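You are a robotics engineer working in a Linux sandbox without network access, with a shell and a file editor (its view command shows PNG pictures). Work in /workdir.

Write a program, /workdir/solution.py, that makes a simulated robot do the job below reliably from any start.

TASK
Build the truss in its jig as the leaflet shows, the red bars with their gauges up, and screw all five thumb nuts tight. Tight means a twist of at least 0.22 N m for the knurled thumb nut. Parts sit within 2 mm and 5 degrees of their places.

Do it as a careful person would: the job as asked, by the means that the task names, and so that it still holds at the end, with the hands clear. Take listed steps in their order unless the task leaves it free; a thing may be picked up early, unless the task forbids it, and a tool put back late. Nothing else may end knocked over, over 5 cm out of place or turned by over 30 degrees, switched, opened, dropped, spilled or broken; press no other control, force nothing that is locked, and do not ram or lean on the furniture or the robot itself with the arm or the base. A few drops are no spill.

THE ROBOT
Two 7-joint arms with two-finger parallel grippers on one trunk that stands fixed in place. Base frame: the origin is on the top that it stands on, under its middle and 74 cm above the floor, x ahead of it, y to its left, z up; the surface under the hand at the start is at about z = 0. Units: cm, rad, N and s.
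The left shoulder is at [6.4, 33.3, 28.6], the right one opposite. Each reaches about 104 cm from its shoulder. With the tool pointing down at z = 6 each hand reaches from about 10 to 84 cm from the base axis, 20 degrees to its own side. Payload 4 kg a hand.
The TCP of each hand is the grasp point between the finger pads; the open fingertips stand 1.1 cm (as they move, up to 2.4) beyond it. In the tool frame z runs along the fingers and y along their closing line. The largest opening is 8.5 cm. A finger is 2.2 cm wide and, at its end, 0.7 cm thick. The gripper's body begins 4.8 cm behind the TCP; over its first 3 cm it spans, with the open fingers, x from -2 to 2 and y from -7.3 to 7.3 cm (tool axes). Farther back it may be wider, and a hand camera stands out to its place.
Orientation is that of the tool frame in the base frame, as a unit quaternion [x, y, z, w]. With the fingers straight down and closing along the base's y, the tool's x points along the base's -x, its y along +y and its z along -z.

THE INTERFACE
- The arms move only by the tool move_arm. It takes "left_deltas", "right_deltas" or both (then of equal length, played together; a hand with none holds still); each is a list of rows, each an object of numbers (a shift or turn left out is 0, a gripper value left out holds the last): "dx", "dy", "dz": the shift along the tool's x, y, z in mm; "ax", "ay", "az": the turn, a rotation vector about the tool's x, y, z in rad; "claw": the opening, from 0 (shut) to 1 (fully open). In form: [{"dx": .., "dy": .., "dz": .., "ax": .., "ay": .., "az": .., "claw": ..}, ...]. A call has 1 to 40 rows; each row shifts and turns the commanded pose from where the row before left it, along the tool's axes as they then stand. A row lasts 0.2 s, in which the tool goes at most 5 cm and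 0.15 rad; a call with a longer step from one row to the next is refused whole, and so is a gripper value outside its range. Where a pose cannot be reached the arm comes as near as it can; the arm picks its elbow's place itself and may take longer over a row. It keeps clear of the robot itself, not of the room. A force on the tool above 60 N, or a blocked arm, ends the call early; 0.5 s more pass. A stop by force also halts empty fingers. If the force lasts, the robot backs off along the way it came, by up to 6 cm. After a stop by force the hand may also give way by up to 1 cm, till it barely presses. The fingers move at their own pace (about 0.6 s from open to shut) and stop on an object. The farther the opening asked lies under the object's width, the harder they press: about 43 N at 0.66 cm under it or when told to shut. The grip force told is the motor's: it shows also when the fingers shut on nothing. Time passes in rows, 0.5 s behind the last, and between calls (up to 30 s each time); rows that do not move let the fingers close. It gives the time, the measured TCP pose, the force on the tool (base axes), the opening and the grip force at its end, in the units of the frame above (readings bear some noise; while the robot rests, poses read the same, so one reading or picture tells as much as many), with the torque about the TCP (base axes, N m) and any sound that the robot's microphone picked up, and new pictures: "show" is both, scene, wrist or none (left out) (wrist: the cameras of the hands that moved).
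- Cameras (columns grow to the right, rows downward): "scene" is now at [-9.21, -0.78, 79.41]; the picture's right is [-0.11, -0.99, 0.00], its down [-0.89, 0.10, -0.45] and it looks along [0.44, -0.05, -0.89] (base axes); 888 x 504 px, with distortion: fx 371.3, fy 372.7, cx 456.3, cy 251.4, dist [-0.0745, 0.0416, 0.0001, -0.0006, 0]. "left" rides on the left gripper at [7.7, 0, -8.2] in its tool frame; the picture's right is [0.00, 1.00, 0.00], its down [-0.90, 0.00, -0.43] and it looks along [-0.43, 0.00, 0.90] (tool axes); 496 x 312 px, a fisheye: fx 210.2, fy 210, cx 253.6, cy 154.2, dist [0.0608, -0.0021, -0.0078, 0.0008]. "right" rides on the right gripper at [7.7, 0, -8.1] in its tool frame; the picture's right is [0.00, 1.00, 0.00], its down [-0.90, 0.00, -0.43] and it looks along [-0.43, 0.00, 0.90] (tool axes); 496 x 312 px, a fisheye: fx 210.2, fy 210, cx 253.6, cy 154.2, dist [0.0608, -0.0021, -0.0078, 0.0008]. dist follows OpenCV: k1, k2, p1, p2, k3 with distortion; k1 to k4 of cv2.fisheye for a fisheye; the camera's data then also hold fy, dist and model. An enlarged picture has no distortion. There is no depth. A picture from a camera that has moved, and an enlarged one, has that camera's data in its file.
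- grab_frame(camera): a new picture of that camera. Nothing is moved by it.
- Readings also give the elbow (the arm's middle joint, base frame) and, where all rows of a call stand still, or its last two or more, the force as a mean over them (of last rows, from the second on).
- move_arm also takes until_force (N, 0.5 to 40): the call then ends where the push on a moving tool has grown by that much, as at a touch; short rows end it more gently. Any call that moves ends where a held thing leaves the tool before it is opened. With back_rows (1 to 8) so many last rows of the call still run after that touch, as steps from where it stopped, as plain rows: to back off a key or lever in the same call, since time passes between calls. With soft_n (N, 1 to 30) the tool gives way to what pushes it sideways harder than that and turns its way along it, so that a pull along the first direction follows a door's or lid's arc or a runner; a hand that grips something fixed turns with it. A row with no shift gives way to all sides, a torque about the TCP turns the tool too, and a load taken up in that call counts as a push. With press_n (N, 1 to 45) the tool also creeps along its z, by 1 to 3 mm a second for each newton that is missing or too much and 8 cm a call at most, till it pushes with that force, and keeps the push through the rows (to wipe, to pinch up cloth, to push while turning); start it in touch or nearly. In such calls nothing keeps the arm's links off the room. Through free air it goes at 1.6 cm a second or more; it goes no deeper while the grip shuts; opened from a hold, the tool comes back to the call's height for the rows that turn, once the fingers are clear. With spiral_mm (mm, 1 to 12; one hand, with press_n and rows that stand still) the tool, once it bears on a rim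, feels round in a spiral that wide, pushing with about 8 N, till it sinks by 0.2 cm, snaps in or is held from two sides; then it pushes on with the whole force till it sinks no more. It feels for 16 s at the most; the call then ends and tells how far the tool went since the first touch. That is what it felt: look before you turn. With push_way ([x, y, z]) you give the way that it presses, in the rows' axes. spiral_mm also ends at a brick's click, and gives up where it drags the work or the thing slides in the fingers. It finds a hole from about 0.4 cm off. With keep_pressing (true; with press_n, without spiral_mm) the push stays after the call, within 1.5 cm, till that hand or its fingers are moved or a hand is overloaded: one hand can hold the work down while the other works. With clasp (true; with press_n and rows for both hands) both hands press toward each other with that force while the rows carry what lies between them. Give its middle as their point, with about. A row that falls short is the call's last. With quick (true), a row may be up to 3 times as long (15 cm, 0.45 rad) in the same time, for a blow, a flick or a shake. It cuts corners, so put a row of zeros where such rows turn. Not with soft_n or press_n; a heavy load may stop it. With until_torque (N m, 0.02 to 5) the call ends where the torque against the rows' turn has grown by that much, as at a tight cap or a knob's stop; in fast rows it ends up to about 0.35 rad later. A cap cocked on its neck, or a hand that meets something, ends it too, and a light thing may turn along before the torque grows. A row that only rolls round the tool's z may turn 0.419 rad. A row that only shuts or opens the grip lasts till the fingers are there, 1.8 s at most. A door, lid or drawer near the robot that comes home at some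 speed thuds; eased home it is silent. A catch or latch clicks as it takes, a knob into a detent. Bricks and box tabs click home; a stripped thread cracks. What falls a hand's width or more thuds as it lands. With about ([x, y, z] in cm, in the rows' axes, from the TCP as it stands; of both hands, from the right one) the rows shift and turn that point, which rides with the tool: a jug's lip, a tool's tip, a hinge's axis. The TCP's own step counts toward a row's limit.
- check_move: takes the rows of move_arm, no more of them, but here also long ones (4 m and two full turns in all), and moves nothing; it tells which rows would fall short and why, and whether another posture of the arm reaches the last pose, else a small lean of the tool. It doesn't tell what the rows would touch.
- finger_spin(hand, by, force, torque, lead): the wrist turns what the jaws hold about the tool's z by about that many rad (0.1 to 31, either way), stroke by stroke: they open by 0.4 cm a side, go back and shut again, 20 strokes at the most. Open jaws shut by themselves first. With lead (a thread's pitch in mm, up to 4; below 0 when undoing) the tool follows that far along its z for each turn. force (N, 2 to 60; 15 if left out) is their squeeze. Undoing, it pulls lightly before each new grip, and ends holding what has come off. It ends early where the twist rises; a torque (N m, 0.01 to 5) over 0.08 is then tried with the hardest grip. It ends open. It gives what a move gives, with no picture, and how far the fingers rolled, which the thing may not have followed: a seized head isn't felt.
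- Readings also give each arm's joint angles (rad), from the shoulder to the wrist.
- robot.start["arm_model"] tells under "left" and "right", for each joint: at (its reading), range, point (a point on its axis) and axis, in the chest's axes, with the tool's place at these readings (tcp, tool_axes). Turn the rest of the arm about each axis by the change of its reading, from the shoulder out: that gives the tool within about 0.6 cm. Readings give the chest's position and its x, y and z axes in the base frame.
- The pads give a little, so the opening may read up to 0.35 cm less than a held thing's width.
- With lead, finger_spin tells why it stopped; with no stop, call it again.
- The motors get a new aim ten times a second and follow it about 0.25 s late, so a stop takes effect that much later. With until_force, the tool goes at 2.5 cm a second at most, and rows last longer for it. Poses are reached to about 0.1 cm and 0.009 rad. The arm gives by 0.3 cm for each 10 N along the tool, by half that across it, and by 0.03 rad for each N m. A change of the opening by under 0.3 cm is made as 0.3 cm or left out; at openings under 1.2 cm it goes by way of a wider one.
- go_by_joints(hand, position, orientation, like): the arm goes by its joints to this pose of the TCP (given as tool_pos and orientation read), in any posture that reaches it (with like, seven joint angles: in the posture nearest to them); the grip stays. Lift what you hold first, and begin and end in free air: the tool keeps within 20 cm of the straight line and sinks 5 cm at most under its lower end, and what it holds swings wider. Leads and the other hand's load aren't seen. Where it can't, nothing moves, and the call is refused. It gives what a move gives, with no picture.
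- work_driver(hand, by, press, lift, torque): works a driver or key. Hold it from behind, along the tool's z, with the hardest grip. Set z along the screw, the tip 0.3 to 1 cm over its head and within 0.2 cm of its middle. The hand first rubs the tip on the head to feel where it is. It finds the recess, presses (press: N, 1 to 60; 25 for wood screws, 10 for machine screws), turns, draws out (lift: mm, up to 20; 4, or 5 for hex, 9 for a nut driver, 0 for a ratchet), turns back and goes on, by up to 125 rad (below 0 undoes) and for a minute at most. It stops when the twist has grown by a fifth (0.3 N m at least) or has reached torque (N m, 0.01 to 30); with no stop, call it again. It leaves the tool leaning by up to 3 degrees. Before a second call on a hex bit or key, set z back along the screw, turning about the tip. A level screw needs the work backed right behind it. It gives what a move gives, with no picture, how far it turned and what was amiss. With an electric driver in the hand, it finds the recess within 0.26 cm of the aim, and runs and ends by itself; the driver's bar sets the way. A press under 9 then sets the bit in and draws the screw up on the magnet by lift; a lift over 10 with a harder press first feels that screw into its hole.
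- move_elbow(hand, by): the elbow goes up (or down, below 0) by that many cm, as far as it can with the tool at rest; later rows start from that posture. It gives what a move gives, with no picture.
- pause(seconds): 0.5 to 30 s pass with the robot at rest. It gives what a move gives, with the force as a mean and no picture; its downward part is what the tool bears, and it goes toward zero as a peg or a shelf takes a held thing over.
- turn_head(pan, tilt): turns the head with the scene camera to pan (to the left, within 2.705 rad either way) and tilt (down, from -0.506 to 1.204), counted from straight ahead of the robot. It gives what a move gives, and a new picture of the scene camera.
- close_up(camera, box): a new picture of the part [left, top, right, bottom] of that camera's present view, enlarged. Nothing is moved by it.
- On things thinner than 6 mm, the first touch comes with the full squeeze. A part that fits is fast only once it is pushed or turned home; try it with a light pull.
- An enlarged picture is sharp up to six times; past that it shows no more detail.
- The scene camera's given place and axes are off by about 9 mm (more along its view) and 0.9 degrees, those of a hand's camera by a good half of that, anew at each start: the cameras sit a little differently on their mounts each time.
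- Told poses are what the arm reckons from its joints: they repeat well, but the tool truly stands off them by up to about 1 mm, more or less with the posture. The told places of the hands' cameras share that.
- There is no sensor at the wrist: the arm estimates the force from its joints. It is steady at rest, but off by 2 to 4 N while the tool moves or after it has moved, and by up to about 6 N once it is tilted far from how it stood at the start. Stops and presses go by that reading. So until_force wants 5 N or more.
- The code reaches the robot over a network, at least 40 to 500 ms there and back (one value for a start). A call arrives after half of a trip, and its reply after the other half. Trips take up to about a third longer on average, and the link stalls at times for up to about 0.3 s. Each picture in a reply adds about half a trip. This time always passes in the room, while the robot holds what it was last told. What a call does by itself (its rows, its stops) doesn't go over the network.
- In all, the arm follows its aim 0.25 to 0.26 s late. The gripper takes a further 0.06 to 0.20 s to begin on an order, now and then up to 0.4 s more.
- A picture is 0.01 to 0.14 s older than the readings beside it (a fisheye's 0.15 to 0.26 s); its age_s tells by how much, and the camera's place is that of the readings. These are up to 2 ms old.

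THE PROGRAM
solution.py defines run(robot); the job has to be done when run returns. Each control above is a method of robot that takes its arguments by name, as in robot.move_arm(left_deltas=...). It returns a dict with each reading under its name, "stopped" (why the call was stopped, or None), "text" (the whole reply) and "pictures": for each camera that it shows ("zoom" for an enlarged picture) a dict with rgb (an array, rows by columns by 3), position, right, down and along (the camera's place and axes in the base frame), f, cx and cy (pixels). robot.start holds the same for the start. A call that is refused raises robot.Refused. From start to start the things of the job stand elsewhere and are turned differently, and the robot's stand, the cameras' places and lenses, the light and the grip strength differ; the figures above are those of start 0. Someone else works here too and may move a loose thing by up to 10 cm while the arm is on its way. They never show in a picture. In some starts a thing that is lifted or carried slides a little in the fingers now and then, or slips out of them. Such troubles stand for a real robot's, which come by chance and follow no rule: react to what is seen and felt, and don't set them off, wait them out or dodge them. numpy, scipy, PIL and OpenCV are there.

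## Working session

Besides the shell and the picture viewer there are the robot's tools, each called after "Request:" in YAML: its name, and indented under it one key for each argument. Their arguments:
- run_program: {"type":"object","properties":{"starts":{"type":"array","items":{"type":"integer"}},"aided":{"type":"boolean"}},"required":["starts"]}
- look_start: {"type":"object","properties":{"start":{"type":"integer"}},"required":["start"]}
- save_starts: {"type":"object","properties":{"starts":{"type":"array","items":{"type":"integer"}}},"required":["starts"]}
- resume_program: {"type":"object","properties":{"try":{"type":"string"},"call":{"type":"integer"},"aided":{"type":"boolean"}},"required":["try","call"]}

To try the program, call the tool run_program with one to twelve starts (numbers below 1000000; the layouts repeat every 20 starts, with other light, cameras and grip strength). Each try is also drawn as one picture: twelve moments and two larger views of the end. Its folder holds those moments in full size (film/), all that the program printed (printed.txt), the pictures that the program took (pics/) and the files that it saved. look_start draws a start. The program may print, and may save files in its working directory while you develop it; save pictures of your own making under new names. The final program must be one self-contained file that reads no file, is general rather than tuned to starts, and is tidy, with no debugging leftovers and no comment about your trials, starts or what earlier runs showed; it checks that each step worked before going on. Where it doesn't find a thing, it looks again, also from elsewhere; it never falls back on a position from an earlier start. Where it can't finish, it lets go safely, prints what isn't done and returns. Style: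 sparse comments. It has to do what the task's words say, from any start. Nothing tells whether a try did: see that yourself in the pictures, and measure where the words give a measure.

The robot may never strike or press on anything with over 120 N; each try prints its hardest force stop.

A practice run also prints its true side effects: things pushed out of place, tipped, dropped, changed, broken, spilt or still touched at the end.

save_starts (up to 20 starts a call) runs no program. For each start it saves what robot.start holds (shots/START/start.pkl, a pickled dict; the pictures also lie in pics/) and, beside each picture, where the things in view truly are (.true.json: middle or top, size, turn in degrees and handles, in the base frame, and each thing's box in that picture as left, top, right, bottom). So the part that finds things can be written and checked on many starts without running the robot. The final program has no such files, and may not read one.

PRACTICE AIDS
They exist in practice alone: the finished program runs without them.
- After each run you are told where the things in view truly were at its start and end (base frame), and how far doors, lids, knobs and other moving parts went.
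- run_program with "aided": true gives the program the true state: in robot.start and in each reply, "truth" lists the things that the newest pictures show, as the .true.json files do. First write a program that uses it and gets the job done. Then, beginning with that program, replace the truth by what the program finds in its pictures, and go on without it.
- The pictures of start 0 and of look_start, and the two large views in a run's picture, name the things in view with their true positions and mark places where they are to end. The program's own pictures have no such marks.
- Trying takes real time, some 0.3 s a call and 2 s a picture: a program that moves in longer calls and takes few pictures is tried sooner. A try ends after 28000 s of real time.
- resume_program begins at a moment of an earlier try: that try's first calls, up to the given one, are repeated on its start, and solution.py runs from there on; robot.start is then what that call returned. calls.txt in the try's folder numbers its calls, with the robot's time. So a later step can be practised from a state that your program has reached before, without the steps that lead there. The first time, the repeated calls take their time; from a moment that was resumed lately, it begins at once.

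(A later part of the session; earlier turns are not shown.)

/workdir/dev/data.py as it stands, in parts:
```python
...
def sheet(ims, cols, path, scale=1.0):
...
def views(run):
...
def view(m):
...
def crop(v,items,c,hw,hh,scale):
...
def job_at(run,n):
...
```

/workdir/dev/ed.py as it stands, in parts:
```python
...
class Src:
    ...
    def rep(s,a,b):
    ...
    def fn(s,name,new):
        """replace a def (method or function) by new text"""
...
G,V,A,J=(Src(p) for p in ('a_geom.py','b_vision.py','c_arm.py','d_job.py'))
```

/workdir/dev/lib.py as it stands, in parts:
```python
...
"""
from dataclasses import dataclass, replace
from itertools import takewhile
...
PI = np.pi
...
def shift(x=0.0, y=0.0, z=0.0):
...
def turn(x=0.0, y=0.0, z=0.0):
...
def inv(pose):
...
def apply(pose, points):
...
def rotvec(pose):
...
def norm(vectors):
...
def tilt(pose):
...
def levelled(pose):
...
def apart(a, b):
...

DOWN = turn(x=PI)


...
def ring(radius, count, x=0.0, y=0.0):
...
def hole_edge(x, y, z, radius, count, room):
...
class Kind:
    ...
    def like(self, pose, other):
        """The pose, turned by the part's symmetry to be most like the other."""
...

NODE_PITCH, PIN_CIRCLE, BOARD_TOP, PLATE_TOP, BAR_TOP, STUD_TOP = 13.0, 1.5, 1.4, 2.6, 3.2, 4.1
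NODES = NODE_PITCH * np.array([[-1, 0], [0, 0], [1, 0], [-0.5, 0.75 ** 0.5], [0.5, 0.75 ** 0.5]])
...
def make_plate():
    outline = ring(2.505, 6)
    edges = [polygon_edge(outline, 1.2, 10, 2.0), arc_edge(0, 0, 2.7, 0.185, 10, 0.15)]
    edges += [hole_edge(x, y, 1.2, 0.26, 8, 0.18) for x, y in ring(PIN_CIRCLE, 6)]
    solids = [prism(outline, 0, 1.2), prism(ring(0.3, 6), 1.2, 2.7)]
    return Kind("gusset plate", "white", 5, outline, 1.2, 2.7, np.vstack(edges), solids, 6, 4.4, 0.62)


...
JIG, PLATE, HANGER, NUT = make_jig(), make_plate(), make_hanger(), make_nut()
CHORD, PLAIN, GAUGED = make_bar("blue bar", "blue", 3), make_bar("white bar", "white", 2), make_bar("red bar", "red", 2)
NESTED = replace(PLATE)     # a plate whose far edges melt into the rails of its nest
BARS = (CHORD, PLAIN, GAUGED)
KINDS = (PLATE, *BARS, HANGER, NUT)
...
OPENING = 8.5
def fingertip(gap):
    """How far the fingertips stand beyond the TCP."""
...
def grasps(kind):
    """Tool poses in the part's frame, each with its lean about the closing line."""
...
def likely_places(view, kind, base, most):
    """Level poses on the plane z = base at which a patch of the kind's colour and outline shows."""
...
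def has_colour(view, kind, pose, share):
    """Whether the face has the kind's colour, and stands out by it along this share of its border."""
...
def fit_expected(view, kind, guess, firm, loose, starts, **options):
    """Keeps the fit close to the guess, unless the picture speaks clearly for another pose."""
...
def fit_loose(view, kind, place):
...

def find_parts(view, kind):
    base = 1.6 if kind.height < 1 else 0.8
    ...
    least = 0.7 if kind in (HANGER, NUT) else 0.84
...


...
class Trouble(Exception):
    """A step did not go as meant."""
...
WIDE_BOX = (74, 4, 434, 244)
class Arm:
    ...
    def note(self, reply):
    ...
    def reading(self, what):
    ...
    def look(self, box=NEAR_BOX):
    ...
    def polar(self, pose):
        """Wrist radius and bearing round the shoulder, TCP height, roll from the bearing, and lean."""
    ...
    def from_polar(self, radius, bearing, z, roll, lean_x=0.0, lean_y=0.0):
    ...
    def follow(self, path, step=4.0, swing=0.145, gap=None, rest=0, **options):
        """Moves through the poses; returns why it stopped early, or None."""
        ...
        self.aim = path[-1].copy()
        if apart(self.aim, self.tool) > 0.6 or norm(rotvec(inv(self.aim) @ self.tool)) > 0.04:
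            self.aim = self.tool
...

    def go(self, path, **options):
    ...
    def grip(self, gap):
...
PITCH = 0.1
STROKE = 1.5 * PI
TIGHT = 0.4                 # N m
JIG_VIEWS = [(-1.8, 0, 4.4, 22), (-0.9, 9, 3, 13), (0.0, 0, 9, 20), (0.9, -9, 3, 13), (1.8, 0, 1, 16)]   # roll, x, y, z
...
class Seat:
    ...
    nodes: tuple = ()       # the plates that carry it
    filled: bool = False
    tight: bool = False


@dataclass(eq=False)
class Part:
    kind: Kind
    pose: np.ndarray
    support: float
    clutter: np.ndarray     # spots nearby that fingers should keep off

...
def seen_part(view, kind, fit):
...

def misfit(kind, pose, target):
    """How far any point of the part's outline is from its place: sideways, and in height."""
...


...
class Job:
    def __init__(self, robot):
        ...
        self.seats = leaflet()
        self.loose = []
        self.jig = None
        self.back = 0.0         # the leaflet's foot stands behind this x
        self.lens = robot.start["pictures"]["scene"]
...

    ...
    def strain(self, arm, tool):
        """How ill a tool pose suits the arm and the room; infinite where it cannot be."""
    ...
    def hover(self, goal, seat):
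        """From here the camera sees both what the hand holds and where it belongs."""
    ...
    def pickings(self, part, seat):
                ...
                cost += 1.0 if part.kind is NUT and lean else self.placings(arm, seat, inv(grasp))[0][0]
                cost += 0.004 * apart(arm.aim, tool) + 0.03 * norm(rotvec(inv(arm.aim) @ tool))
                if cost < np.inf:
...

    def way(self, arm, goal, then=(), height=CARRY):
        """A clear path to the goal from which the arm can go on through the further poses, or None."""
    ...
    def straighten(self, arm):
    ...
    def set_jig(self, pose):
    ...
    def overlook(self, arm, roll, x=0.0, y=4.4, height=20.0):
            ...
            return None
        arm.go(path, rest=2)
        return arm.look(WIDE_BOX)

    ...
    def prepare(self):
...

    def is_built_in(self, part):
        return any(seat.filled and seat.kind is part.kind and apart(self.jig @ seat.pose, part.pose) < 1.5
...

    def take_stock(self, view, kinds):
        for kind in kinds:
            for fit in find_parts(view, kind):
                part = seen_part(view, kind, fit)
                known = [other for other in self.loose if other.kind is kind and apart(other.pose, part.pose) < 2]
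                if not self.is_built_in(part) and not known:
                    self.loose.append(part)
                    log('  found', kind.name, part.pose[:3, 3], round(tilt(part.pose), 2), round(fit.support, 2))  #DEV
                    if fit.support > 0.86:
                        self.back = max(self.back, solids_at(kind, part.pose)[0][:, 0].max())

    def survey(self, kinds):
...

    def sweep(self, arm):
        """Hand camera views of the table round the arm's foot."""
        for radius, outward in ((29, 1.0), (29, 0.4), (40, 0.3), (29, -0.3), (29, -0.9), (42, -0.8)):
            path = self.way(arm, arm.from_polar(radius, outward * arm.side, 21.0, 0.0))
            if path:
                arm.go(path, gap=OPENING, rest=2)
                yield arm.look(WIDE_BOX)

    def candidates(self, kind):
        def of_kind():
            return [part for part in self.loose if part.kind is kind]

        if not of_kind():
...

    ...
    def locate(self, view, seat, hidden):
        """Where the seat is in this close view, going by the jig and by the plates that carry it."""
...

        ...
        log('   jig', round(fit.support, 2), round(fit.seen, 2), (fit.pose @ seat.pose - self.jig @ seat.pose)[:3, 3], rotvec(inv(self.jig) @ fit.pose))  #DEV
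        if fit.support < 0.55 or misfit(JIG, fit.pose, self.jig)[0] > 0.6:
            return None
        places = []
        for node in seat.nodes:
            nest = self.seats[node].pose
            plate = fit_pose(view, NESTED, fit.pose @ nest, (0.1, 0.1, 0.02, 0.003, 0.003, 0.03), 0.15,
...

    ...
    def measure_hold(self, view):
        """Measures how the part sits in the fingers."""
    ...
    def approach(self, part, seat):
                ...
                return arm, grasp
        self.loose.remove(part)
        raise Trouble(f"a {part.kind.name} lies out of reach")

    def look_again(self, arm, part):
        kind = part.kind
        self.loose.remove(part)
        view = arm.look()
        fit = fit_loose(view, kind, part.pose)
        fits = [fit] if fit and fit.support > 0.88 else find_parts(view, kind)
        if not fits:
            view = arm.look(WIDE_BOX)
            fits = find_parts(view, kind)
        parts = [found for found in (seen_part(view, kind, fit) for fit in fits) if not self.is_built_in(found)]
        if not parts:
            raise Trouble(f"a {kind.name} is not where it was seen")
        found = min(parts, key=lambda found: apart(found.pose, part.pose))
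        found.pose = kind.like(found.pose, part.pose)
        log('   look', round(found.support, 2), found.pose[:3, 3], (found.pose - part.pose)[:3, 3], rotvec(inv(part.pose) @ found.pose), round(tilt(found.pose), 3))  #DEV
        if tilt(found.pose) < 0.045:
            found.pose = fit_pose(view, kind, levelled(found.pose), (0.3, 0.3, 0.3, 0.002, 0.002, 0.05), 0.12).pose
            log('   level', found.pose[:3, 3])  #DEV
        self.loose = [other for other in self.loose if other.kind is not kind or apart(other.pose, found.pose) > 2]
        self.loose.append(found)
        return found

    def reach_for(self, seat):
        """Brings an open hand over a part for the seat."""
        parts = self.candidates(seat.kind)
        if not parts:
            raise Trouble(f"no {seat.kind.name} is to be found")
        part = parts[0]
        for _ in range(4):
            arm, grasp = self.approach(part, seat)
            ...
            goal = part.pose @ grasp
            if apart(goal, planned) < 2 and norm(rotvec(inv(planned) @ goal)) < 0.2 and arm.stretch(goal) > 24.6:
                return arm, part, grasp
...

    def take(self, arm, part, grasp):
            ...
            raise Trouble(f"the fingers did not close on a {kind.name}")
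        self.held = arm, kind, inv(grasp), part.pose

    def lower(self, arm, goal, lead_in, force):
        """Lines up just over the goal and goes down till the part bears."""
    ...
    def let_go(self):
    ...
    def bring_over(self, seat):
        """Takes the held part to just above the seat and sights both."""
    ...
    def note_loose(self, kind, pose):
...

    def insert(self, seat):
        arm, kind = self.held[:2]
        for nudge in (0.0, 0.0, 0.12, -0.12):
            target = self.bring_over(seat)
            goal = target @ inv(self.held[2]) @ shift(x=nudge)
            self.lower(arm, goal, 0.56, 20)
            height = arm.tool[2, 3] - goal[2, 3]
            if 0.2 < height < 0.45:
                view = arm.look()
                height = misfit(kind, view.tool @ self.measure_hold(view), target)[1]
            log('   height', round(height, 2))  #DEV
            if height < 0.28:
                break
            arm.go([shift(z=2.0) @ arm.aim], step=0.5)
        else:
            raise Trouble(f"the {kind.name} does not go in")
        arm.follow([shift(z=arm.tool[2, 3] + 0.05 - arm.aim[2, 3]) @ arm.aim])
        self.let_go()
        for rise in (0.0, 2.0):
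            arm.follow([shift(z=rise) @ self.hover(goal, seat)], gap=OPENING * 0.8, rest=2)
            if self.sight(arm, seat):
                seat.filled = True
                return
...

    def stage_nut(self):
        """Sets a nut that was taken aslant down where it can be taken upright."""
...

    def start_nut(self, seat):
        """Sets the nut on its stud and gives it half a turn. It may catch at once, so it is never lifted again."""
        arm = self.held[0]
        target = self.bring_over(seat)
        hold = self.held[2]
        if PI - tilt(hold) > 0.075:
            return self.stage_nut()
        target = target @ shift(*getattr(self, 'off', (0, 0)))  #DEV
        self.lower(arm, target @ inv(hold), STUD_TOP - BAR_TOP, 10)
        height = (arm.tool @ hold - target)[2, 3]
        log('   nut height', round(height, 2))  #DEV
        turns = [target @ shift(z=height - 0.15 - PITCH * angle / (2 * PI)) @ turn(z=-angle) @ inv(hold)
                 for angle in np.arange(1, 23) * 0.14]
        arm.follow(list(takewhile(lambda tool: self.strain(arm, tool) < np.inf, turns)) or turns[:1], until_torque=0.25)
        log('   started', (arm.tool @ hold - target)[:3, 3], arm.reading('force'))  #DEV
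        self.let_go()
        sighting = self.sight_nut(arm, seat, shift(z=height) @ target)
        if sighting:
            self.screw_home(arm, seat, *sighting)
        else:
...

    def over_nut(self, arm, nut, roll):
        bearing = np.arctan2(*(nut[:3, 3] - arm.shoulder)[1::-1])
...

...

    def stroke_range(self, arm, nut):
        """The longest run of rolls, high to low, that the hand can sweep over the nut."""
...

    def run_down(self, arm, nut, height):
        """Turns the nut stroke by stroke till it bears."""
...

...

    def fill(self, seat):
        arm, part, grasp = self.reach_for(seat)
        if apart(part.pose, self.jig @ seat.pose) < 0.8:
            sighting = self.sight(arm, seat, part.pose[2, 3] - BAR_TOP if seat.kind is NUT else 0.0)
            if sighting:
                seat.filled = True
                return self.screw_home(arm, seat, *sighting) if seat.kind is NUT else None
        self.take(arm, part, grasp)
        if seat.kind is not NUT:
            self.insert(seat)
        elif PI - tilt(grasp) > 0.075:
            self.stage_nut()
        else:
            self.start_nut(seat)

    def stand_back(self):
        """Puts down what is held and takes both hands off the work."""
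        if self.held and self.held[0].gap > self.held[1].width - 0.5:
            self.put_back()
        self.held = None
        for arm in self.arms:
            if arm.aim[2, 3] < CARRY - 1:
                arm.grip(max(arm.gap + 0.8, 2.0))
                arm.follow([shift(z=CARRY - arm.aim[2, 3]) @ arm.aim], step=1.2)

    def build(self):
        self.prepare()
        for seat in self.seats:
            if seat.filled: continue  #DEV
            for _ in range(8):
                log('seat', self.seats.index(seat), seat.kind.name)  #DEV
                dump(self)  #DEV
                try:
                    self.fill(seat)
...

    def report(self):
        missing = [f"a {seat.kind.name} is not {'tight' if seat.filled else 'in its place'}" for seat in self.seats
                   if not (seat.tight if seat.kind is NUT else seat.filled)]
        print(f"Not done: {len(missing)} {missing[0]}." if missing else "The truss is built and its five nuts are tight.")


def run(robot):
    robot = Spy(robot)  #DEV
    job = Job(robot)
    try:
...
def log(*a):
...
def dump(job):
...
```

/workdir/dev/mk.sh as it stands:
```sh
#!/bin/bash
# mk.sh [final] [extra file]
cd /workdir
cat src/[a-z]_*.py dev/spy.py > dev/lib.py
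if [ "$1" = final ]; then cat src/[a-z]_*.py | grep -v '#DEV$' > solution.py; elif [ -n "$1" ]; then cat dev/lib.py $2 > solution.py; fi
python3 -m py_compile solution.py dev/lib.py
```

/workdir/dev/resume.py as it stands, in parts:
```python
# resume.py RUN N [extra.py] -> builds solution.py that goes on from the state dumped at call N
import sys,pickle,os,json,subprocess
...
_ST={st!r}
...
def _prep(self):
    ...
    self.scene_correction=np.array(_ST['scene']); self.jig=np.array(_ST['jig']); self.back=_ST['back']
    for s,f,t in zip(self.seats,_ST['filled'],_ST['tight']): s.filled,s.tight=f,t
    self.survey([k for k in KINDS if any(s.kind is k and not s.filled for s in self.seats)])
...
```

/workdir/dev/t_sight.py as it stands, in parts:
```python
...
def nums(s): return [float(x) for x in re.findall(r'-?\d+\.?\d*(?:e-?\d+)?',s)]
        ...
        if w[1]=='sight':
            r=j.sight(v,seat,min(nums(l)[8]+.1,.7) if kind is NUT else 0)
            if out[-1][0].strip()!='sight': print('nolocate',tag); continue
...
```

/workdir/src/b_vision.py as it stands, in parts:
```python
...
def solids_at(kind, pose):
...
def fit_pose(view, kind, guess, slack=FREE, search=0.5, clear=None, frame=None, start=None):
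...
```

```bash
cd /workdir/dev && export OMP_NUM_THREADS=1 && python3 - <<'E'
from ed import *
G.rep('''    edges += [hole_edge(x, y, 1.2, 0.26, 8, 0.18) for x, y in ring(PIN_CIRCLE, 6)]
''','')
G.rep('''NESTED = replace(PLATE)     # a plate whose far edges melt into the rails of its nest
''','''# In its nest a plate's far edges melt into the rails, so there its pins help to place it.
NESTED = replace(PLATE, edges=np.vstack([PLATE.edges] + [hole_edge(*pin, 1.2, 0.23, 8, 0.18) for pin in ring(1.5, 6)]))
''')
G.rep("NODE_PITCH, PIN_CIRCLE, BOARD_TOP, PLATE_TOP, BAR_TOP, STUD_TOP = 13.0, 1.5, 1.4, 2.6, 3.2, 4.1","NODE_PITCH, BOARD_TOP, PLATE_TOP, BAR_TOP, STUD_TOP = 13.0, 1.4, 2.6, 3.2, 4.1")
E
./mk.sh; (python3 t_sight.py 012 > /tmp/a.txt &  python3 t_loc.py 012; wait; cat /tmp/a.txt)
```

```text
012_start20 33 old [0.53 0.55 0.55 0.69] new [0.81 0.88 0.88 0.89] [[86, 2], [211, 8], [259, 11]] seen 0.13 off [0.134 0.156 0.174]
    plates 22 [0.8  0.8  0.84 0.85 0.85 0.86] [[179, 6], [218, 8], [227, 9]] [0.053 0.054 0.054 0.062]
012_start21 48 old [0.6  0.73 0.73 0.74] new [0.82 0.84 0.85 0.9 ] [[526, 16], [552, 17], [379, 14]] seen 0.08 off [0.115 0.12  0.131]
    plates 27 [0.71 0.75 0.77 0.78 0.79 0.8 ] [[214, 10], [221, 10], [263, 13]] [0.058 0.064 0.065 0.072]
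012_start23 47 old [0.63 0.68 0.75 0.84] new [0.75 0.82 0.84 0.84] [[96, 2], [466, 15], [89, 2]] seen 0.08 off [0.317 0.336 0.356]
    plates 28 [0.64 0.8  0.83 0.86 0.86 0.89] [[281, 13], [297, 13], [167, 6]] [0.057 0.061 0.061 0.065]
012_start25 55 old [0.52 0.56 0.82 0.86] new [0.86 0.88 0.89 0.91] [[85, 2], [383, 13], [452, 14]] seen 0.08 off [0.157 0.161 0.162]
    plates 27 [0.63 0.84 0.88 0.88 0.9  0.9 ] [[383, 13], [276, 10], [290, 10]] [0.055 0.056 0.058 0.071]
012_start34 46 old [0.38 0.53 0.53 0.54] new [0.79 0.82 0.84 0.86] [[115, 2], [108, 2], [82, 0]] seen 0.08 off [0.155 0.158 0.164]
    plates 21 [0.47 0.52 0.59 0.65 0.72 0.72] [[300, 10], [293, 10], [213, 5]] [0.062 0.069 0.072 0.085]
012_start37 32 old [0.41 0.43 0.44 0.44] new [0.82 0.84 0.92 0.92] [[107, 3], [60, 0], [53, 0]] seen 0.16 off [0.107 0.11  0.113]
reject 23:270 ('   sight', 0.99, 1.0, 0.3, 0.52, array([ 0.186, -0.209,  0.219]), 0.122, 'free', 0.99, 0.52)
reject 23:272 ('   sight', 0.99, 1.0, 0.29, 0.42, array([ 0.175, -0.195,  0.161]), 0.111, 'free', 0.99, 0.42)
pitch 25:100 (1.0, 0.66, array([-0.006,  0.091, -0.436]), array([-0.013,  0.074,  0.009]))
pitch 25:140 (0.62, 0.69, array([ 0.098,  0.012, -0.296]), array([ 0.006, -0.037, -0.017]))
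reject 34:65 ('   sight', 0.0, 0.0, 0.0, 0.0, array([0., 0., 0.]), 0.003, 'free', 0.0, 0.0)
look sup,tilt,z
   gusset plate 38 min [0.98 0.   0.73] med [1.   0.01 0.78] max [1.   0.03 0.86]
   blue bar 15 min [0.93 0.   1.73] med [0.97 0.01 1.78] max [1.   0.01 1.81]
   white bar 10 min [0.92 0.   1.81] med [0.93 0.01 1.84] max [0.93 0.02 1.88]
   red bar 10 min [0.92 0.01 1.76] med [0.97 0.01 1.78] max [1.   0.02 1.81]
   load hanger 5 min [0.94 0.01 1.49] med [0.96 0.01 1.54] max [0.99 0.02 1.6 ]
   thumb nut 19 min [1.   0.   0.82] med [1.   0.   0.86] max [1.   0.01 0.94]
sight sup,side,up,dsup,freeup
   gusset plate 31 min [ 0.    0.    0.   -0.23  0.  ] med [0.92 0.05 0.01 0.   0.1 ] max [1.   0.2  0.29 0.04 0.29]
   blue bar 15 min [ 0.92  0.04  0.   -0.01  0.02] med [0.96 0.06 0.01 0.   0.11] max [1.   0.08 0.02 0.03 0.32]
   white bar 10 min [ 0.75  0.03  0.   -0.02  0.02] med [0.84 0.04 0.01 0.   0.04] max [0.91 0.07 0.02 0.02 0.13]
   red bar 10 min [ 0.87  0.04  0.   -0.02  0.09] med [0.9  0.07 0.01 0.01 0.18] max [1.   0.1  0.03 0.03 0.3 ]
   load hanger 6 min [ 0.92  0.06  0.   -0.04  0.02] med [0.95 0.1  0.02 0.   0.16] max [0.99 0.3  0.52 0.01 0.52]
   thumb nut 48 min [ 0.8   0.    0.01 -0.02  0.01] med [0.93 0.02 0.35 0.   0.38] max [1.   0.06 0.64 0.09 0.68]
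hold sup,x,z,pitch,dsup,freepitch
   gusset plate 41 min [ 0.62 -0.28 -0.44 -0.04 -0.02 -0.04] med [ 0.98  0.04 -0.05 -0.    0.    0.  ] max [1.   0.18 0.31 0.07 0.09 0.07]
   blue bar 15 min [ 0.83 -0.19 -0.11 -0.   -0.05  0.  ] med [ 0.86 -0.05 -0.04  0.    0.02  0.01] max [0.95 0.1  0.1  0.   0.06 0.03]
   white bar 10 min [ 0.78 -0.17 -0.07 -0.   -0.01 -0.01] med [ 0.84 -0.1   0.01  0.    0.    0.  ] max [0.89 0.05 0.2  0.   0.08 0.01]
   red bar 10 min [ 0.81 -0.13 -0.11 -0.   -0.02 -0.01] med [ 0.85 -0.06 -0.05  0.    0.    0.  ] max [0.9  0.04 0.03 0.   0.09 0.02]
   load hanger 5 min [ 0.9  -0.07 -0.07 -0.   -0.08 -0.01] med [ 0.93  0.03 -0.03 -0.    0.    0.  ] max [0.96 0.16 0.05 0.   0.04 0.01]
   thumb nut 35 min [ 0.84 -0.18 -0.17 -0.   -0.16 -0.03] med [ 0.96  0.02 -0.04 -0.    0.   -0.  ] max [1.   0.12 0.24 0.   0.07 0.01]
plates
   p 69 min [0.47 0.  ] med [1.   0.04] max [1.   0.09]
```

```bash
cd /workdir && grep -A32 "seat 12" runs/012_start23/log.txt | cut -c1-190 | grep -v -E " (jig|plate) "; grep -B12 -A22 "TROUBLE not seated" runs/012_start34/log.txt | cut -c1-170
```

```text
254/390 seat 12 load hanger
254/390   options 20 [(0.98, 'right', 0.0), (1.69, 'right', 0.09), (1.95, 'right', 0.09)]
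257/394    look 0.97 [21.456 30.882  1.4  ] [-0.133 -0.339  0.024] [-0.016 -0.001 -0.003] 0.004
257/394    level [21.47  30.881  1.424]
260/398   grip right 2.69 30.4 [ 0.051  0.039 -0.08 ] [-0.1, -0.5, 2.7] [1.539, 1.119, 0.539, 0.942, -0.52, 1.196, -1.108]
263/401    hold 0.96 0.83 [-0.109 -0.017  0.047] [0.    0.001 0.005] gap 2.69 free 0.96 -0.0
264/404    pre [ 0.011 -0.007  0.827] [-0.005 -0.001  0.006]
265/407    low [0.001 0.083 0.057] [-0.001  0.005 -0.004] [-3.3, -0.9, 11.1] [1.485, 0.644, 0.501, 2.018, -0.522, 0.599, -0.628]
265/407    height 0.06
270/411    sight 0.95 1.0 0.24 0.33 [ 0.076 -0.189  0.051] 0.114
272/413    sight 0.94 1.0 0.24 0.29 [ 0.082 -0.195 -0.047] 0.1
272/413 seat 13 thumb nut
272/413   options 213 [(0.45, 'right', 0.0), (0.47, 'left', 0.0), (0.49, 'right', 0.0)]
275/416    look 1.0 [ 25.068 -17.382   0.871] [ 0.1   -0.2   -0.016] [ 0.001 -0.001 -0.   ] 0.001
275/416    level [ 25.066 -17.382   0.867]
278/420   grip right 2.85 33.7 [-0.002  0.031  0.001] [-0.6, 0.5, -0.2] [0.815, 0.487, 0.178, 2.506, -0.506, 0.175, 0.358]
281/424    hold 0.65 0.67 [-0.101 -0.039 -0.084] [-0.    -0.105 -0.   ] gap 2.85 free 0.65 -0.105
284/427    hold 0.78 0.67 [-0.009  0.008  0.016] [-0. -0. -0.] gap 2.85 free 0.76 -0.011
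285/430    pre [-0.049  0.04   0.421] [-0.001 -0.002 -0.005]
286/432    low [0.031 0.15  0.101] [0.001 0.003 0.004] [0.5, -1.0, 3.7] [1.166, 0.883, 0.302, 1.417, -0.325, 0.78, 0.15]
288/434 seat 13 thumb nut
288/434   options 227 [(0.12, 'right', 0.0), (0.17, 'right', 0.0), (0.25, 'right', 0.0)]
291/437    look 1.0 [38.395 16.967  1.459] [0.138 0.083 0.022] [ 0.001  0.001 -0.   ] 0.002
291/437    level [38.398 16.97   1.466]
50/102    look 1.0 [29.717 40.986  1.208] [ 0.215  0.384 -0.01 ] [-0.013  0.008 -0.008] 0.004
50/102    level [29.718 40.991  1.208]
53/107   grip right 4.41 17.9 [ 0.032  0.021 -0.013] [0.9, -0.1, 1.2] [1.037, 1.211, -0.515, 0.798, 0.424, 0.895, 0.251]
56/110    hold 0.98 0.85 [-0.292  0.08   0.335] [ 0.001  0.001 -0.007] gap 4.41 free 0.98 0.009
56/110    jig 1.0 0.21 [0.048 0.157 0.004] [ 0.005 -0.     0.001]
57/114    pre [ 0.003 -0.069  0.863] [0.003 0.004 0.003]
58/116    low [ 0.013 -0.089  0.163] [-0.     0.001  0.002] [1.0, -5.9, 13.0] [0.993, 0.862, -0.435, 1.597, 0.489, 0.447, -0.037]
58/116    height 0.16
63/121    jig 1.0 0.23 [0.035 0.151 0.01 ] [ 0.004 -0.001  0.001]
63/121    sight 1.0 1.0 0.18 0.33 [-0.06   0.143  0.3  ] 0.016
65/123    jig 1.0 0.27 [0.045 0.152 0.009] [0.003 0.    0.001]
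65/123    sight 1.0 1.0 0.18 0.32 [-0.055  0.14   0.29 ] 0.015
65/123 TROUBLE not seated
65/123 seat 0 gusset plate
65/123   options 65 [(0.16, 'right', 0.0), (0.23, 'right', 0.0), (0.38, 'right', 0.0)]
68/126    look 1.0 [21.489 26.745  1.421] [-0.075  0.063  0.017] [ 0.09  -0.05  -0.001] 0.103
69/126    jig 0.38 0.23 [0.038 0.335 0.015] [ 0.005 -0.002 -0.004]
72/132   grip right 4.41 17.7 [-0.021  0.003 -0.091] [1.5, 0.0, 1.6] [1.026, 0.998, -0.552, 1.292, 0.557, 0.899, -0.051]
75/134    hold 0.88 0.71 [-0.003  0.068 -0.054] [-0.001  0.     0.005] gap 4.41 free 0.94 0.019
75/134    jig 0.82 0.28 [0.056 0.107 0.005] [ 0.004 -0.001  0.002]
76/137    pre [ 0.012 -0.004  0.874] [ 0.002  0.004 -0.002]
77/140    low [0.002 0.096 0.164] [ 0.001  0.008 -0.002] [-1.4, -2.5, 10.1] [1.077, 1.051, -0.536, 1.141, 0.527, 1.072, -0.002]
77/140    height 0.16
82/145    jig 0.68 0.25 [0.025 0.23  0.036] [ 0.004 -0.002 -0.004]
82/145    sight 0.85 1.0 0.11 0.09 [ 0.019 -0.082  0.049] 0.016
82/145 seat 1 gusset plate
82/145   options 57 [(0.47, 'left', 0.0), (0.6, 'left', 0.0), (0.67, 'left', 0.0)]
86/156    look 1.0 [38.186 41.402  0.803] [ 0.032  0.126 -0.1  ] [ 0.012 -0.011 -0.006] 0.013
86/156    level [38.156 41.38   0.755]
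89/160   grip left 4.41 17.3 [-0.035  0.024  0.051] [-1.5, -2.1, -1.2] [0.134, 0.614, 0.539, 2.244, -0.731, 0.461, 0.408]
92/165    hold 0.91 0.74 [-0.023 -0.027 -0.057] [-0.002  0.001  0.007] gap 4.41 free 0.96 0.018
92/165    jig 0.88 0.23 [-0.018  0.044  0.053] [ 0.002  0.001 -0.   ]
93/169    pre [-0.063 -0.009  0.928] [-0.001 -0.004 -0.001]
94/172    low [-0.033 -0.029 -0.072] [-0.003 -0.004 -0.001] [-1.6, 0.0, 17.0] [1.239, 0.506, 0.485, 2.489, -0.88, 0.3, -0.529]
94/172    height -0.07
```

```bash
cd /workdir/dev && export OMP_NUM_THREADS=1 && python3 - <<'E'
from data import *
V=views('012_start23'); ims=[]
print([n for n in V if 250<n<420])
for n in (263,270,361,414):
    n=min(V,key=lambda m:abs(m-n)); v=view(V[n]); j=job_at('012_start23',n); s=j.seats[12]
    t=j.locate(v,s,solids_at(HANGER,j.jig@s.pose))
    f=fit_pose(v,HANGER,t,(0.3,0.3,0.3,0.08,0.08,0.08),0.4)
    print(n,f.support,(inv(t)@f.pose)[:3,3],rotvec(inv(t)@f.pose))
    ims.append(crop(v,[(HANGER,t,(255,0,0))],apply(t,[0.8,0,0.6]),200,200,2))
sheet(ims,4,'../v/a.png')
E
```

```text
[254, 257, 263, 270, 272, 275, 281, 284, 291, 297, 300, 307, 313, 320, 353, 359, 365, 372, 384, 414, 417]
263 0.23684210526315788 [-0.022 -0.012 -0.053] [0.002 0.028 0.001]
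270 0.9883720930232558 [ 0.187 -0.208  0.219] [-0.011 -0.118  0.004]Traceback (most recent call last):
  File "<stdin>", line 7, in <module>
  File "/workdir/dev/lib.py", line 364, in fit_pose
    frame = guess @ shift(z=kind.face) if frame is None else frame
            ~~~~~~^~~~~~~~~~~~~~~~~~~~
ValueError: matmul: Input operand 0 does not have enough dimensions (has 0, gufunc core with signature (n?,k),(k,m?)->(n?,m?) requires 1)
```

View /workdir/v/a.png

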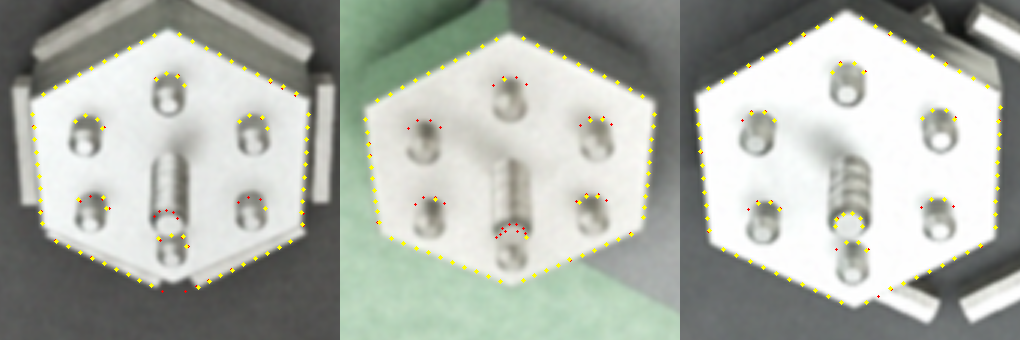

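```bash
cd /workdir/dev && export OMP_NUM_THREADS=1 && python3 - <<'E'
from data import *
V=views('012_start23'); ims=[]
for n in (270,272,365,414):
    v=view(V[n]); j=job_at('012_start23',n); s=j.seats[12]
    t=j.locate(v,s,solids_at(HANGER,j.jig@s.pose))
    if t is None: t=j.jig@s.pose
    f=fit_pose(v,HANGER,t,(0.3,0.3,0.3,0.08,0.08,0.08),0.4)
    print(n,f.support,(inv(t)@f.pose)[:3,3],rotvec(inv(t)@f.pose))
    ims.append(crop(v,[(HANGER,t,(255,0,0))],apply(t,[0.8,0,0.6]),170,170,2))
sheet(ims,4,'../v/a.png')
E
```

```text
270 0.9883720930232558 [ 0.187 -0.208  0.219] [-0.011 -0.118  0.004]
272 0.9883720930232558 [ 0.176 -0.194  0.161] [-0.004 -0.105  0.005]
365 0.64 [ 0.029 -0.09   0.053] [-0.022  0.003  0.033]
414 0.6710526315789473 [-0.04   0.143 -0.174] [ 0.025 -0.016 -0.007]
```

View /workdir/v/a.png

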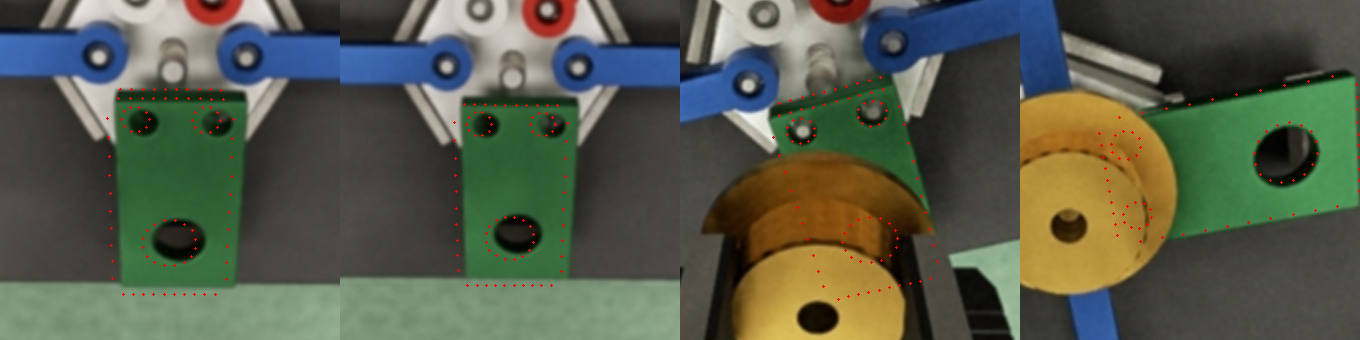

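```bash
cd /workdir/dev && export OMP_NUM_THREADS=1 && python3 - <<'E'
from ed import *
G.rep('''DOWN = turn(x=PI)
''','''def askew(a, b):
    return norm(rotvec(inv(a) @ b))


DOWN = turn(x=PI)
''')
A.rep("norm(rotvec(inv(self.aim) @ self.tool)) > 0.04","askew(self.aim, self.tool) > 0.04")
J.rep("0.03 * norm(rotvec(inv(arm.aim) @ tool))","0.03 * askew(arm.aim, tool)")
J.rep("norm(rotvec(inv(planned) @ goal)) < 0.2","askew(planned, goal) < 0.2")
J.rep("STROKE = 1.5 * PI\n","")
J.rep('''    filled: bool = False
    tight: bool = False
''','''    filled: bool = False
    tight: bool = False
    checked: bool = False   # looked at once more before the nuts go on
    lift: float = 0.0       # how far a nut has yet to go down
    tries: int = 0

    @property
    def done(self):
        return self.tight if self.kind is NUT else self.filled
''')
J.rep('''        self.loose = []
''','''        self.loose = []
        self.duds = []          # sightings that came to nothing
''')
V.fn('find_parts','''
def find_parts(view, kind, rise=0.0):
    base = rise + (1.6 if kind.height < 1 else 0.8)
    fits = (fit_loose(view, kind, place) for place in likely_places(view, kind, base, kind.count + 2))
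    least = 0.7 if kind in (HANGER, NUT) else 0.84
    return [fit for fit in fits if fit and fit.support > least and fit.seen > 0.7 and -1.2 < fit.pose[2, 3] < 5.5]
''')
J.fn('is_built_in','''
    def is_built_in(self, view, kind, pose):
        """Whether the line of sight leads to a part in its seat, however far off the part seems."""
        ray = pose[:3, 3] - view.pose[:3, 3]
        places = [shift(z=seat.lift) @ self.jig @ seat.pose for seat in self.seats if seat.filled and seat.kind is kind]
        return any(misfit(kind, shift(*ray * (place - pose)[2, 3] / ray[2]) @ pose, place)[0] < 1.5 for place in places)

    def loose_in(self, view, kind, rise=0.0):
        return [seen_part(view, kind, fit) for fit in find_parts(view, kind, rise)
                if not self.is_built_in(view, kind, fit.pose)]
''')
J.fn('take_stock','''
    def take_stock(self, view, kinds):
        for kind in kinds:
            for part in self.loose_in(view, kind) + self.loose_in(view, kind, 2.0):
                if not near(self.loose, part) and len(near(self.duds, part)) < 2:
                    self.loose.append(part)
                    log('  found', kind.name, part.pose[:3, 3], round(tilt(part.pose), 2), round(part.support, 2))  #DEV
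                    if part.support > 0.86:
                        self.back = max(self.back, solids_at(kind, part.pose)[0][:, 0].max())
''')
J.rep('''def misfit(kind, pose, target):''','''def near(parts, part):
    return [other for other in parts if other.kind is part.kind and apart(other.pose, part.pose) < 1.5]


def misfit(kind, pose, target):''')
J.fn('sweep','''
    def sweep(self, arm):
        """Hand camera views of the jig and of the table round the arm's foot."""
        for roll, x, y, _ in JIG_VIEWS[1:4] if self.jig is not None else []:
            if view := self.overlook(arm, roll, x, y, 18.0):
                yield view
        for radius, outward in ((42, -0.8), (29, -0.9), (29, -0.3), (40, 0.3), (29, 0.4), (29, 1.0)):
            path = self.way(arm, arm.from_polar(radius, outward * arm.side, 21.0, 0.0))
            if path:
                arm.go(path, gap=OPENING, rest=2)
                yield arm.look(WIDE_BOX)
''')
J.rep('''        arm.go(path, rest=2)
        return arm.look(WIDE_BOX)''','''        arm.go(path, gap=OPENING, rest=2)
        return arm.look(WIDE_BOX)''')
J.fn('candidates','''
    def next_part(self, kind):
        """A part of the kind: first any that lies on the jig, then the surest and nearest."""
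        def of_kind():
            return [part for part in self.loose if part.kind is kind]

        def rank(part):
            spot = (inv(self.jig) @ part.pose)[:2, 3]
            on_jig = (JIG.outline.min(0) < spot).all() and (spot < JIG.outline.max(0)).all()
            return len(near(self.duds, part)), not on_jig, part.support < 0.87, apart(part.pose, self.jig)

        if not of_kind():
            self.survey([kind])
        for arm in self.arms if kind in (PLATE, HANGER) else self.arms[::-1]:
            views = self.sweep(arm)
            while not of_kind() and (view := next(views, None)):
                self.take_stock(view, [kind])
        if not of_kind():
            self.duds = []
            raise Trouble(f"no {kind.name} is to be found")
        return min(of_kind(), key=rank)
''')
J.rep('''        if fit.support < 0.55 or misfit(JIG, fit.pose, self.jig)[0] > 0.6:
            return None
''','''        if fit.support < 0.55 or misfit(JIG, fit.pose, self.jig)[0] > 0.6:
            return None
        if fit.support > 0.8:
            self.set_jig(0.6 * self.jig + 0.4 * fit.pose)
''')
J.rep('''        self.loose.remove(part)
        raise Trouble(f"a {part.kind.name} lies out of reach")''','''        self.duds.append(part)
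        raise Trouble(f"a {part.kind.name} lies out of reach")''')
J.fn('look_again','''
    def look_again(self, arm, part):
        kind = part.kind
        self.loose.remove(part)
        view = arm.look()
        fit = fit_loose(view, kind, part.pose)
        if fit and fit.support > 0.88 and not self.is_built_in(view, kind, fit.pose):
            parts = [seen_part(view, kind, fit)]
        elif not (parts := self.loose_in(view, kind, max(part.pose[2, 3] - 1.6, 0.0))):
            view = arm.look(WIDE_BOX)
            parts = self.loose_in(view, kind)
        if not parts:
            self.duds.append(part)
            raise Trouble(f"a {kind.name} is not where it was seen")
        found = min(parts, key=lambda found: apart(found.pose, part.pose))
        found.pose = kind.like(found.pose, part.pose)
        log('   look', round(found.support, 2), found.pose[:3, 3], (found.pose - part.pose)[:3, 3], rotvec(inv(part.pose) @ found.pose), round(tilt(found.pose), 3))  #DEV
        if tilt(found.pose) < 0.045:
            found.pose = fit_pose(view, kind, levelled(found.pose), (0.3, 0.3, 0.3, 0.002, 0.002, 0.05), 0.12).pose
            log('   level', found.pose[:3, 3])  #DEV
        self.loose = [other for other in self.loose if not near([other], found)] + [found]
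        return found
''')
J.rep('''        parts = self.candidates(seat.kind)
        if not parts:
            raise Trouble(f"no {seat.kind.name} is to be found")
        part = parts[0]
''','''        part = self.next_part(seat.kind)
''')
J.rep("self.held = arm, kind, inv(grasp), part.pose","self.held = arm, kind, inv(arm.aim) @ part.pose, part.pose")
J.fn('sight','''
    def sight(self, view, seat):
        """The pose of the part in the seat, or None if it does not sit square there."""
        kind = seat.kind
        target = self.locate(view, seat, solids_at(kind, shift(z=seat.lift) @ self.jig @ seat.pose))
        if target is None:
            return None
        guess, cant = shift(z=seat.lift) @ target, 0.28 / kind.outline.max()
        perches = [shift(z=0.28) @ turn(*tip) for tip in ring(cant, 4)] + [shift(z=0.5), shift(z=-0.3)]
        fit = fit_expected(view, NESTED if kind is PLATE else kind, guess,
                           (0.15, 0.15, 0.3 if kind is NUT else 0.03, 0.003, 0.003, 0.03),
                           (0.3, 0.3, 0.3, 0.02 if kind in BARS else 0.08, 0.08, 0.08),
                           [guess] + [guess @ perch for perch in perches])
        sideways, upward = misfit(kind, fit.pose, target)
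        log('   sight', round(fit.support, 2), round(fit.seen, 2), round(sideways, 2), round(upward, 2), (fit.pose - target)[:3, 3], round(tilt(fit.pose), 3), 'free', round(fit.other.support, 2), round(misfit(kind, fit.other.pose, target)[1], 2), 'of', self.seats.index(seat))  #DEV
        square = tilt(fit.pose) < 0.15 if kind is NUT else upward < 0.3
        if fit.support < 0.55 or sideways > 0.28 or not square or not has_colour(view, kind, fit.pose, 0.0):
            return None
        if kind is NUT:
            seat.lift = (fit.pose - target)[2, 3]
        return levelled(fit.pose)

    def lookouts(self, seat):
        """Hand poses that see the seat from different sides, the handiest first."""
        options, chosen = [], []
        for arm in self.arms:
            for grasp, lean in grasps(seat.kind):
                goal = shift(z=seat.lift) @ self.jig @ seat.pose @ grasp
                tool = self.hover(goal, seat)
                if not (lean and seat.kind is NUT):
                    cost = self.strain(arm, goal) + self.strain(arm, tool) + 4 * lean
                    options.append((cost + 0.03 * apart(arm.aim, tool) + 0.5 * askew(arm.aim, tool), arm, tool))
        for cost, arm, tool in sorted(options, key=lambda option: option[0]):
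            if cost < np.inf and all(arm is not other or askew(pose, tool) > 0.9 for other, pose in chosen):
                chosen.append((arm, tool))
        return chosen[:3]

    def inspect(self, seat):
        """The arm that sees the part sit in the seat, and the part's pose; None if no view shows that."""
        for arm, tool in self.lookouts(seat):
            self.straighten(arm)
            if path := self.way(arm, tool):
                arm.go(path, gap=0.8 * OPENING, rest=2)
                pose = self.sight(arm.look(), seat)
                if pose is not None:
                    return arm, pose
        return None

    def confirm(self, seat):
        """Notes the seat as filled if it is, and else the part there as loose."""
        sighting = self.inspect(seat)
        seat.filled = sighting is not None
        if not seat.filled:
            log('TROUBLE not seated', self.seats.index(seat))  #DEV
            self.note_loose(seat.kind, shift(z=seat.lift) @ self.jig @ seat.pose)
        return sighting
''')
J.fn('insert','''
    def insert(self, seat):
        arm, kind = self.held[:2]
        # The fingertips may bear before the part does, so at last it is let drop the rest of the way.
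        for nudge, allowed in ((0.0, 0.28), (0.0, 0.28), (0.12, 0.28), (-0.12, 0.28), (0.0, 0.7)):
            target = self.bring_over(seat)
            goal = target @ inv(self.held[2]) @ shift(x=nudge)
            self.lower(arm, goal, 0.56, 20)
            height = arm.tool[2, 3] - goal[2, 3]
            if 0.2 < height < 0.45:
                view = arm.look()
                height = misfit(kind, view.tool @ self.measure_hold(view), target)[1]
            log('   height', round(height, 2))  #DEV
            if height < allowed:
                break
            arm.go([shift(z=2.0) @ arm.aim], step=0.5)
        else:
            raise Trouble(f"the {kind.name} does not go in")
        arm.follow([shift(z=arm.tool[2, 3] + 0.05 - arm.aim[2, 3]) @ arm.aim])
        self.let_go()
        self.confirm(seat)
''')
J.fn('start_nut','''
    def start_nut(self, seat):
        """Sets the nut on its stud and gives it half a turn. It may catch at once, so it is never lifted again."""
        arm = self.held[0]
        target = self.bring_over(seat)
        hold = self.held[2]
        if PI - tilt(hold) > 0.075:
            return self.stage_nut()
        self.lower(arm, target @ inv(hold), STUD_TOP - BAR_TOP, 10)
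        seat.filled, seat.lift = True, (arm.tool @ hold - target)[2, 3] - 0.1
        log('   nut height', round(seat.lift + 0.1, 2))  #DEV
        turns = [target @ shift(z=seat.lift - 0.05 - PITCH * angle / (2 * PI)) @ turn(z=-angle) @ inv(hold)
                 for angle in np.arange(1, 23) * 0.14]
        arm.follow(list(takewhile(lambda tool: self.strain(arm, tool) < np.inf, turns)) or turns[:1], until_torque=0.25)
        log('   started', (arm.tool @ hold - target)[:3, 3], arm.reading('force'))  #DEV
        self.let_go()
''')
for n in ('over_nut','sight_nut','stroke_range'): J.fn(n,'')
J.fn('run_down','''
    def spin(self, arm, nut):
        """Turns the nut on for a spell; tells whether the twist rose to tight."""
        bearing = np.arctan2(*(nut[:3, 3] - arm.shoulder)[1::-1])
        for roll in (1.5, 1.0, 2.0, 0.5, 0.0, -1.0):
            tool = shift(*nut[:3, 3]) @ shift(z=0.65 + fingertip(NUT.width)) @ turn(z=bearing + roll) @ DOWN
            if path := self.strain(arm, tool) < np.inf and self.way(arm, shift(z=2.2) @ tool, [tool], 0.0):
                break
        else:
            raise Trouble("the hand cannot come over a nut")
        arm.go(path, gap=4.0, rest=2)
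        if arm.follow([tool], step=0.45, until_force=10):
            raise Trouble("the fingers met something beside a nut")
        arm.note(self.robot.finger_spin(hand=arm.name, by=5 * PI, force=20, torque=TIGHT, lead=10 * PITCH))
        tight = "torque asked" in arm.reply["text"]
        log('   spin', arm.name, arm.reply['stopped'], arm.reply.get('fingers rolled'), arm.reply.get('strokes'), (arm.tool - tool)[:3, 3], 'roll', roll, round(arm.polar(arm.tool)[3], 2), arm.reading('joint angles'))  #DEV
        arm.aim = arm.tool
        arm.grip(4.2)
        arm.follow([shift(z=2.2) @ arm.aim], step=1.2)
        return tight
''')
J.fn('screw_home','''
    def screw_home(self, seat):
        twisted = False
        for _ in range(6):
            sighting = self.confirm(seat)
            seat.tight = seat.filled and twisted and seat.lift < 0.2
            if seat.tight or not seat.filled:
                return
            twisted = self.spin(*sighting)
        raise Trouble("a nut does not come tight")
''')
J.fn('fill','''
    def fill(self, seat):
        kind = seat.kind
        arm, part, grasp = self.reach_for(seat)
        for other in self.seats:
            off = apart(part.pose, self.jig @ other.pose)
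            if other.kind is not kind or other.filled or off > 0.8:
                continue
            if kind is NUT and off < 0.4 and tilt(part.pose) < 0.15:
                other.filled, other.lift = True, part.pose[2, 3] - BAR_TOP
                self.spin(arm, part.pose)
            elif kind is not NUT:
                other.filled = self.sight(arm.look(), other) is not None
            if other.filled:
                return
        self.take(arm, part, grasp)
        if kind is not NUT:
            self.insert(seat)
        elif PI - tilt(grasp) > 0.075:
            self.stage_nut()
        else:
            self.start_nut(seat)

    def advance(self, seat):
        unchecked = [other for other in self.seats if other.kind in (*BARS, HANGER) and not other.checked]
        if seat.kind is NUT and unchecked:
            for other in unchecked:
                other.checked = bool(self.confirm(other))
        elif seat.filled:
            self.screw_home(seat)
        else:
            self.fill(seat)
''')
J.fn('build','''
    def recover(self, kind):
        """Takes the hands off and looks afresh, also under a hand that has lost its part."""
        arm, views = self.held and self.held[0], []
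        self.stand_back()
        if arm and (path := self.way(arm, shift(z=17.0 - arm.aim[2, 3]) @ arm.aim @ shift(x=-2.5))):
            arm.follow(path, gap=OPENING, rest=2)
            views.append(arm.look(WIDE_BOX))
        self.survey([kind])
        for view in views:
            self.take_stock(view, [kind])

    def build(self):
        self.prepare()
        while seat := next((seat for seat in self.seats if not seat.done), None):
            seat.tries += 1
            if seat.tries > 12:
                raise Trouble(f"a {seat.kind.name} could not be fitted")
            log('seat', self.seats.index(seat), seat.kind.name)  #DEV
            dump(self)  #DEV
            try:
                self.advance(seat)
            except (Trouble, self.robot.Refused) as trouble:
                print(f"Trying again: {trouble}.")
                log('TROUBLE', trouble)  #DEV
                self.recover(seat.kind)
''')
J.fn('report','''
    def report(self):
        missing = Counter(f"{seat.kind.name} not {'tight' if seat.filled else 'in its place'}"
                          for seat in self.seats if not seat.done)
        if missing:
            print("Not done: " + ", ".join(f"{count} x {what}" for what, count in missing.items()) + ".")
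        else:
            print("The truss is built and its five nuts are tight.")
''')
G.rep("from dataclasses import","from collections import Counter\nfrom dataclasses import")
E
./mk.sh; python3 -m pyflakes lib.py 2>/dev/null | head; grep -n "candidates\|sight_nut\|over_nut" ../src/*.py; grep -n -A12 "def stand_back" ../src/d_job.py
```

```text
632:    def stand_back(self):
633-        """Puts down what is held and takes both hands off the work."""
634-        if self.held and self.held[0].gap > self.held[1].width - 0.5:
635-            self.put_back()
636-        self.held = None
637-        for arm in self.arms:
638-            if arm.aim[2, 3] < CARRY - 1:
639-                arm.grip(max(arm.gap + 0.8, 2.0))
640-                arm.follow([shift(z=CARRY - arm.aim[2, 3]) @ arm.aim], step=1.2)
641-
642-    def recover(self, kind):
643-        """Takes the hands off and looks afresh, also under a hand that has lost its part."""
644-        arm, views = self.held and self.held[0], []
```

```bash
cd /workdir/dev && export OMP_NUM_THREADS=1 && python3 - <<'E'
from ed import *
J.fn('recover','''
    def recover(self, seat):
        """Takes the hands off and looks afresh, also where a part may have left the fingers."""
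        arm = self.held and self.held[0]
        spot, views = arm and arm.aim, []
        self.stand_back()
        if arm and (path := self.way(arm, shift(z=17.0 - spot[2, 3]) @ spot @ shift(x=-2.5))):
            arm.go(path, gap=OPENING, rest=2)
            views.append(arm.look(WIDE_BOX))
        if arm and not seat.filled and apart(spot, self.jig @ seat.pose) < 4:
            seat.filled = self.inspect(seat) is not None
        self.survey([seat.kind])
        for view in views:
            self.take_stock(view, [seat.kind])
''')
J.fn('build','''
    def build(self):
        self.prepare()
        upset = False
        while seat := next((seat for seat in self.seats if not seat.done), None):
            seat.tries += 1
            if seat.tries > 12:
                raise Trouble(f"a {seat.kind.name} could not be fitted")
            try:
                if upset:
                    self.recover(seat)
                log('seat', self.seats.index(seat), seat.kind.name)  #DEV
                dump(self)  #DEV
                self.advance(seat)
                upset = False
            except (Trouble, self.robot.Refused) as trouble:
                print(f"Trying again: {trouble}.")
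                log('TROUBLE', trouble)  #DEV
                upset = True
''')
t=open('resume.py').read().replace("s.filled,s.tight=f,t","s.filled,s.tight,s.checked,s.lift=f,t,any(_ST['filled'][13:]),0.3*(s.kind is NUT and f and not t)"); open('resume.py','w').write(t)
t=open('t_sight.py').read().replace("r=j.sight(v,seat,min(nums(l)[8]+.1,.7) if kind is NUT else 0)","if w[-2]=='of': seat=j.seats[int(w[-1])]; kind=seat.kind\n            seat.lift=min(nums(l)[8]+.1,.7) if kind is NUT else 0; r=j.sight(v,seat) is not None"); open('t_sight.py','w').write(t)
E
./mk.sh dev; python3 --version
```

```text
Python 3.13.15
```

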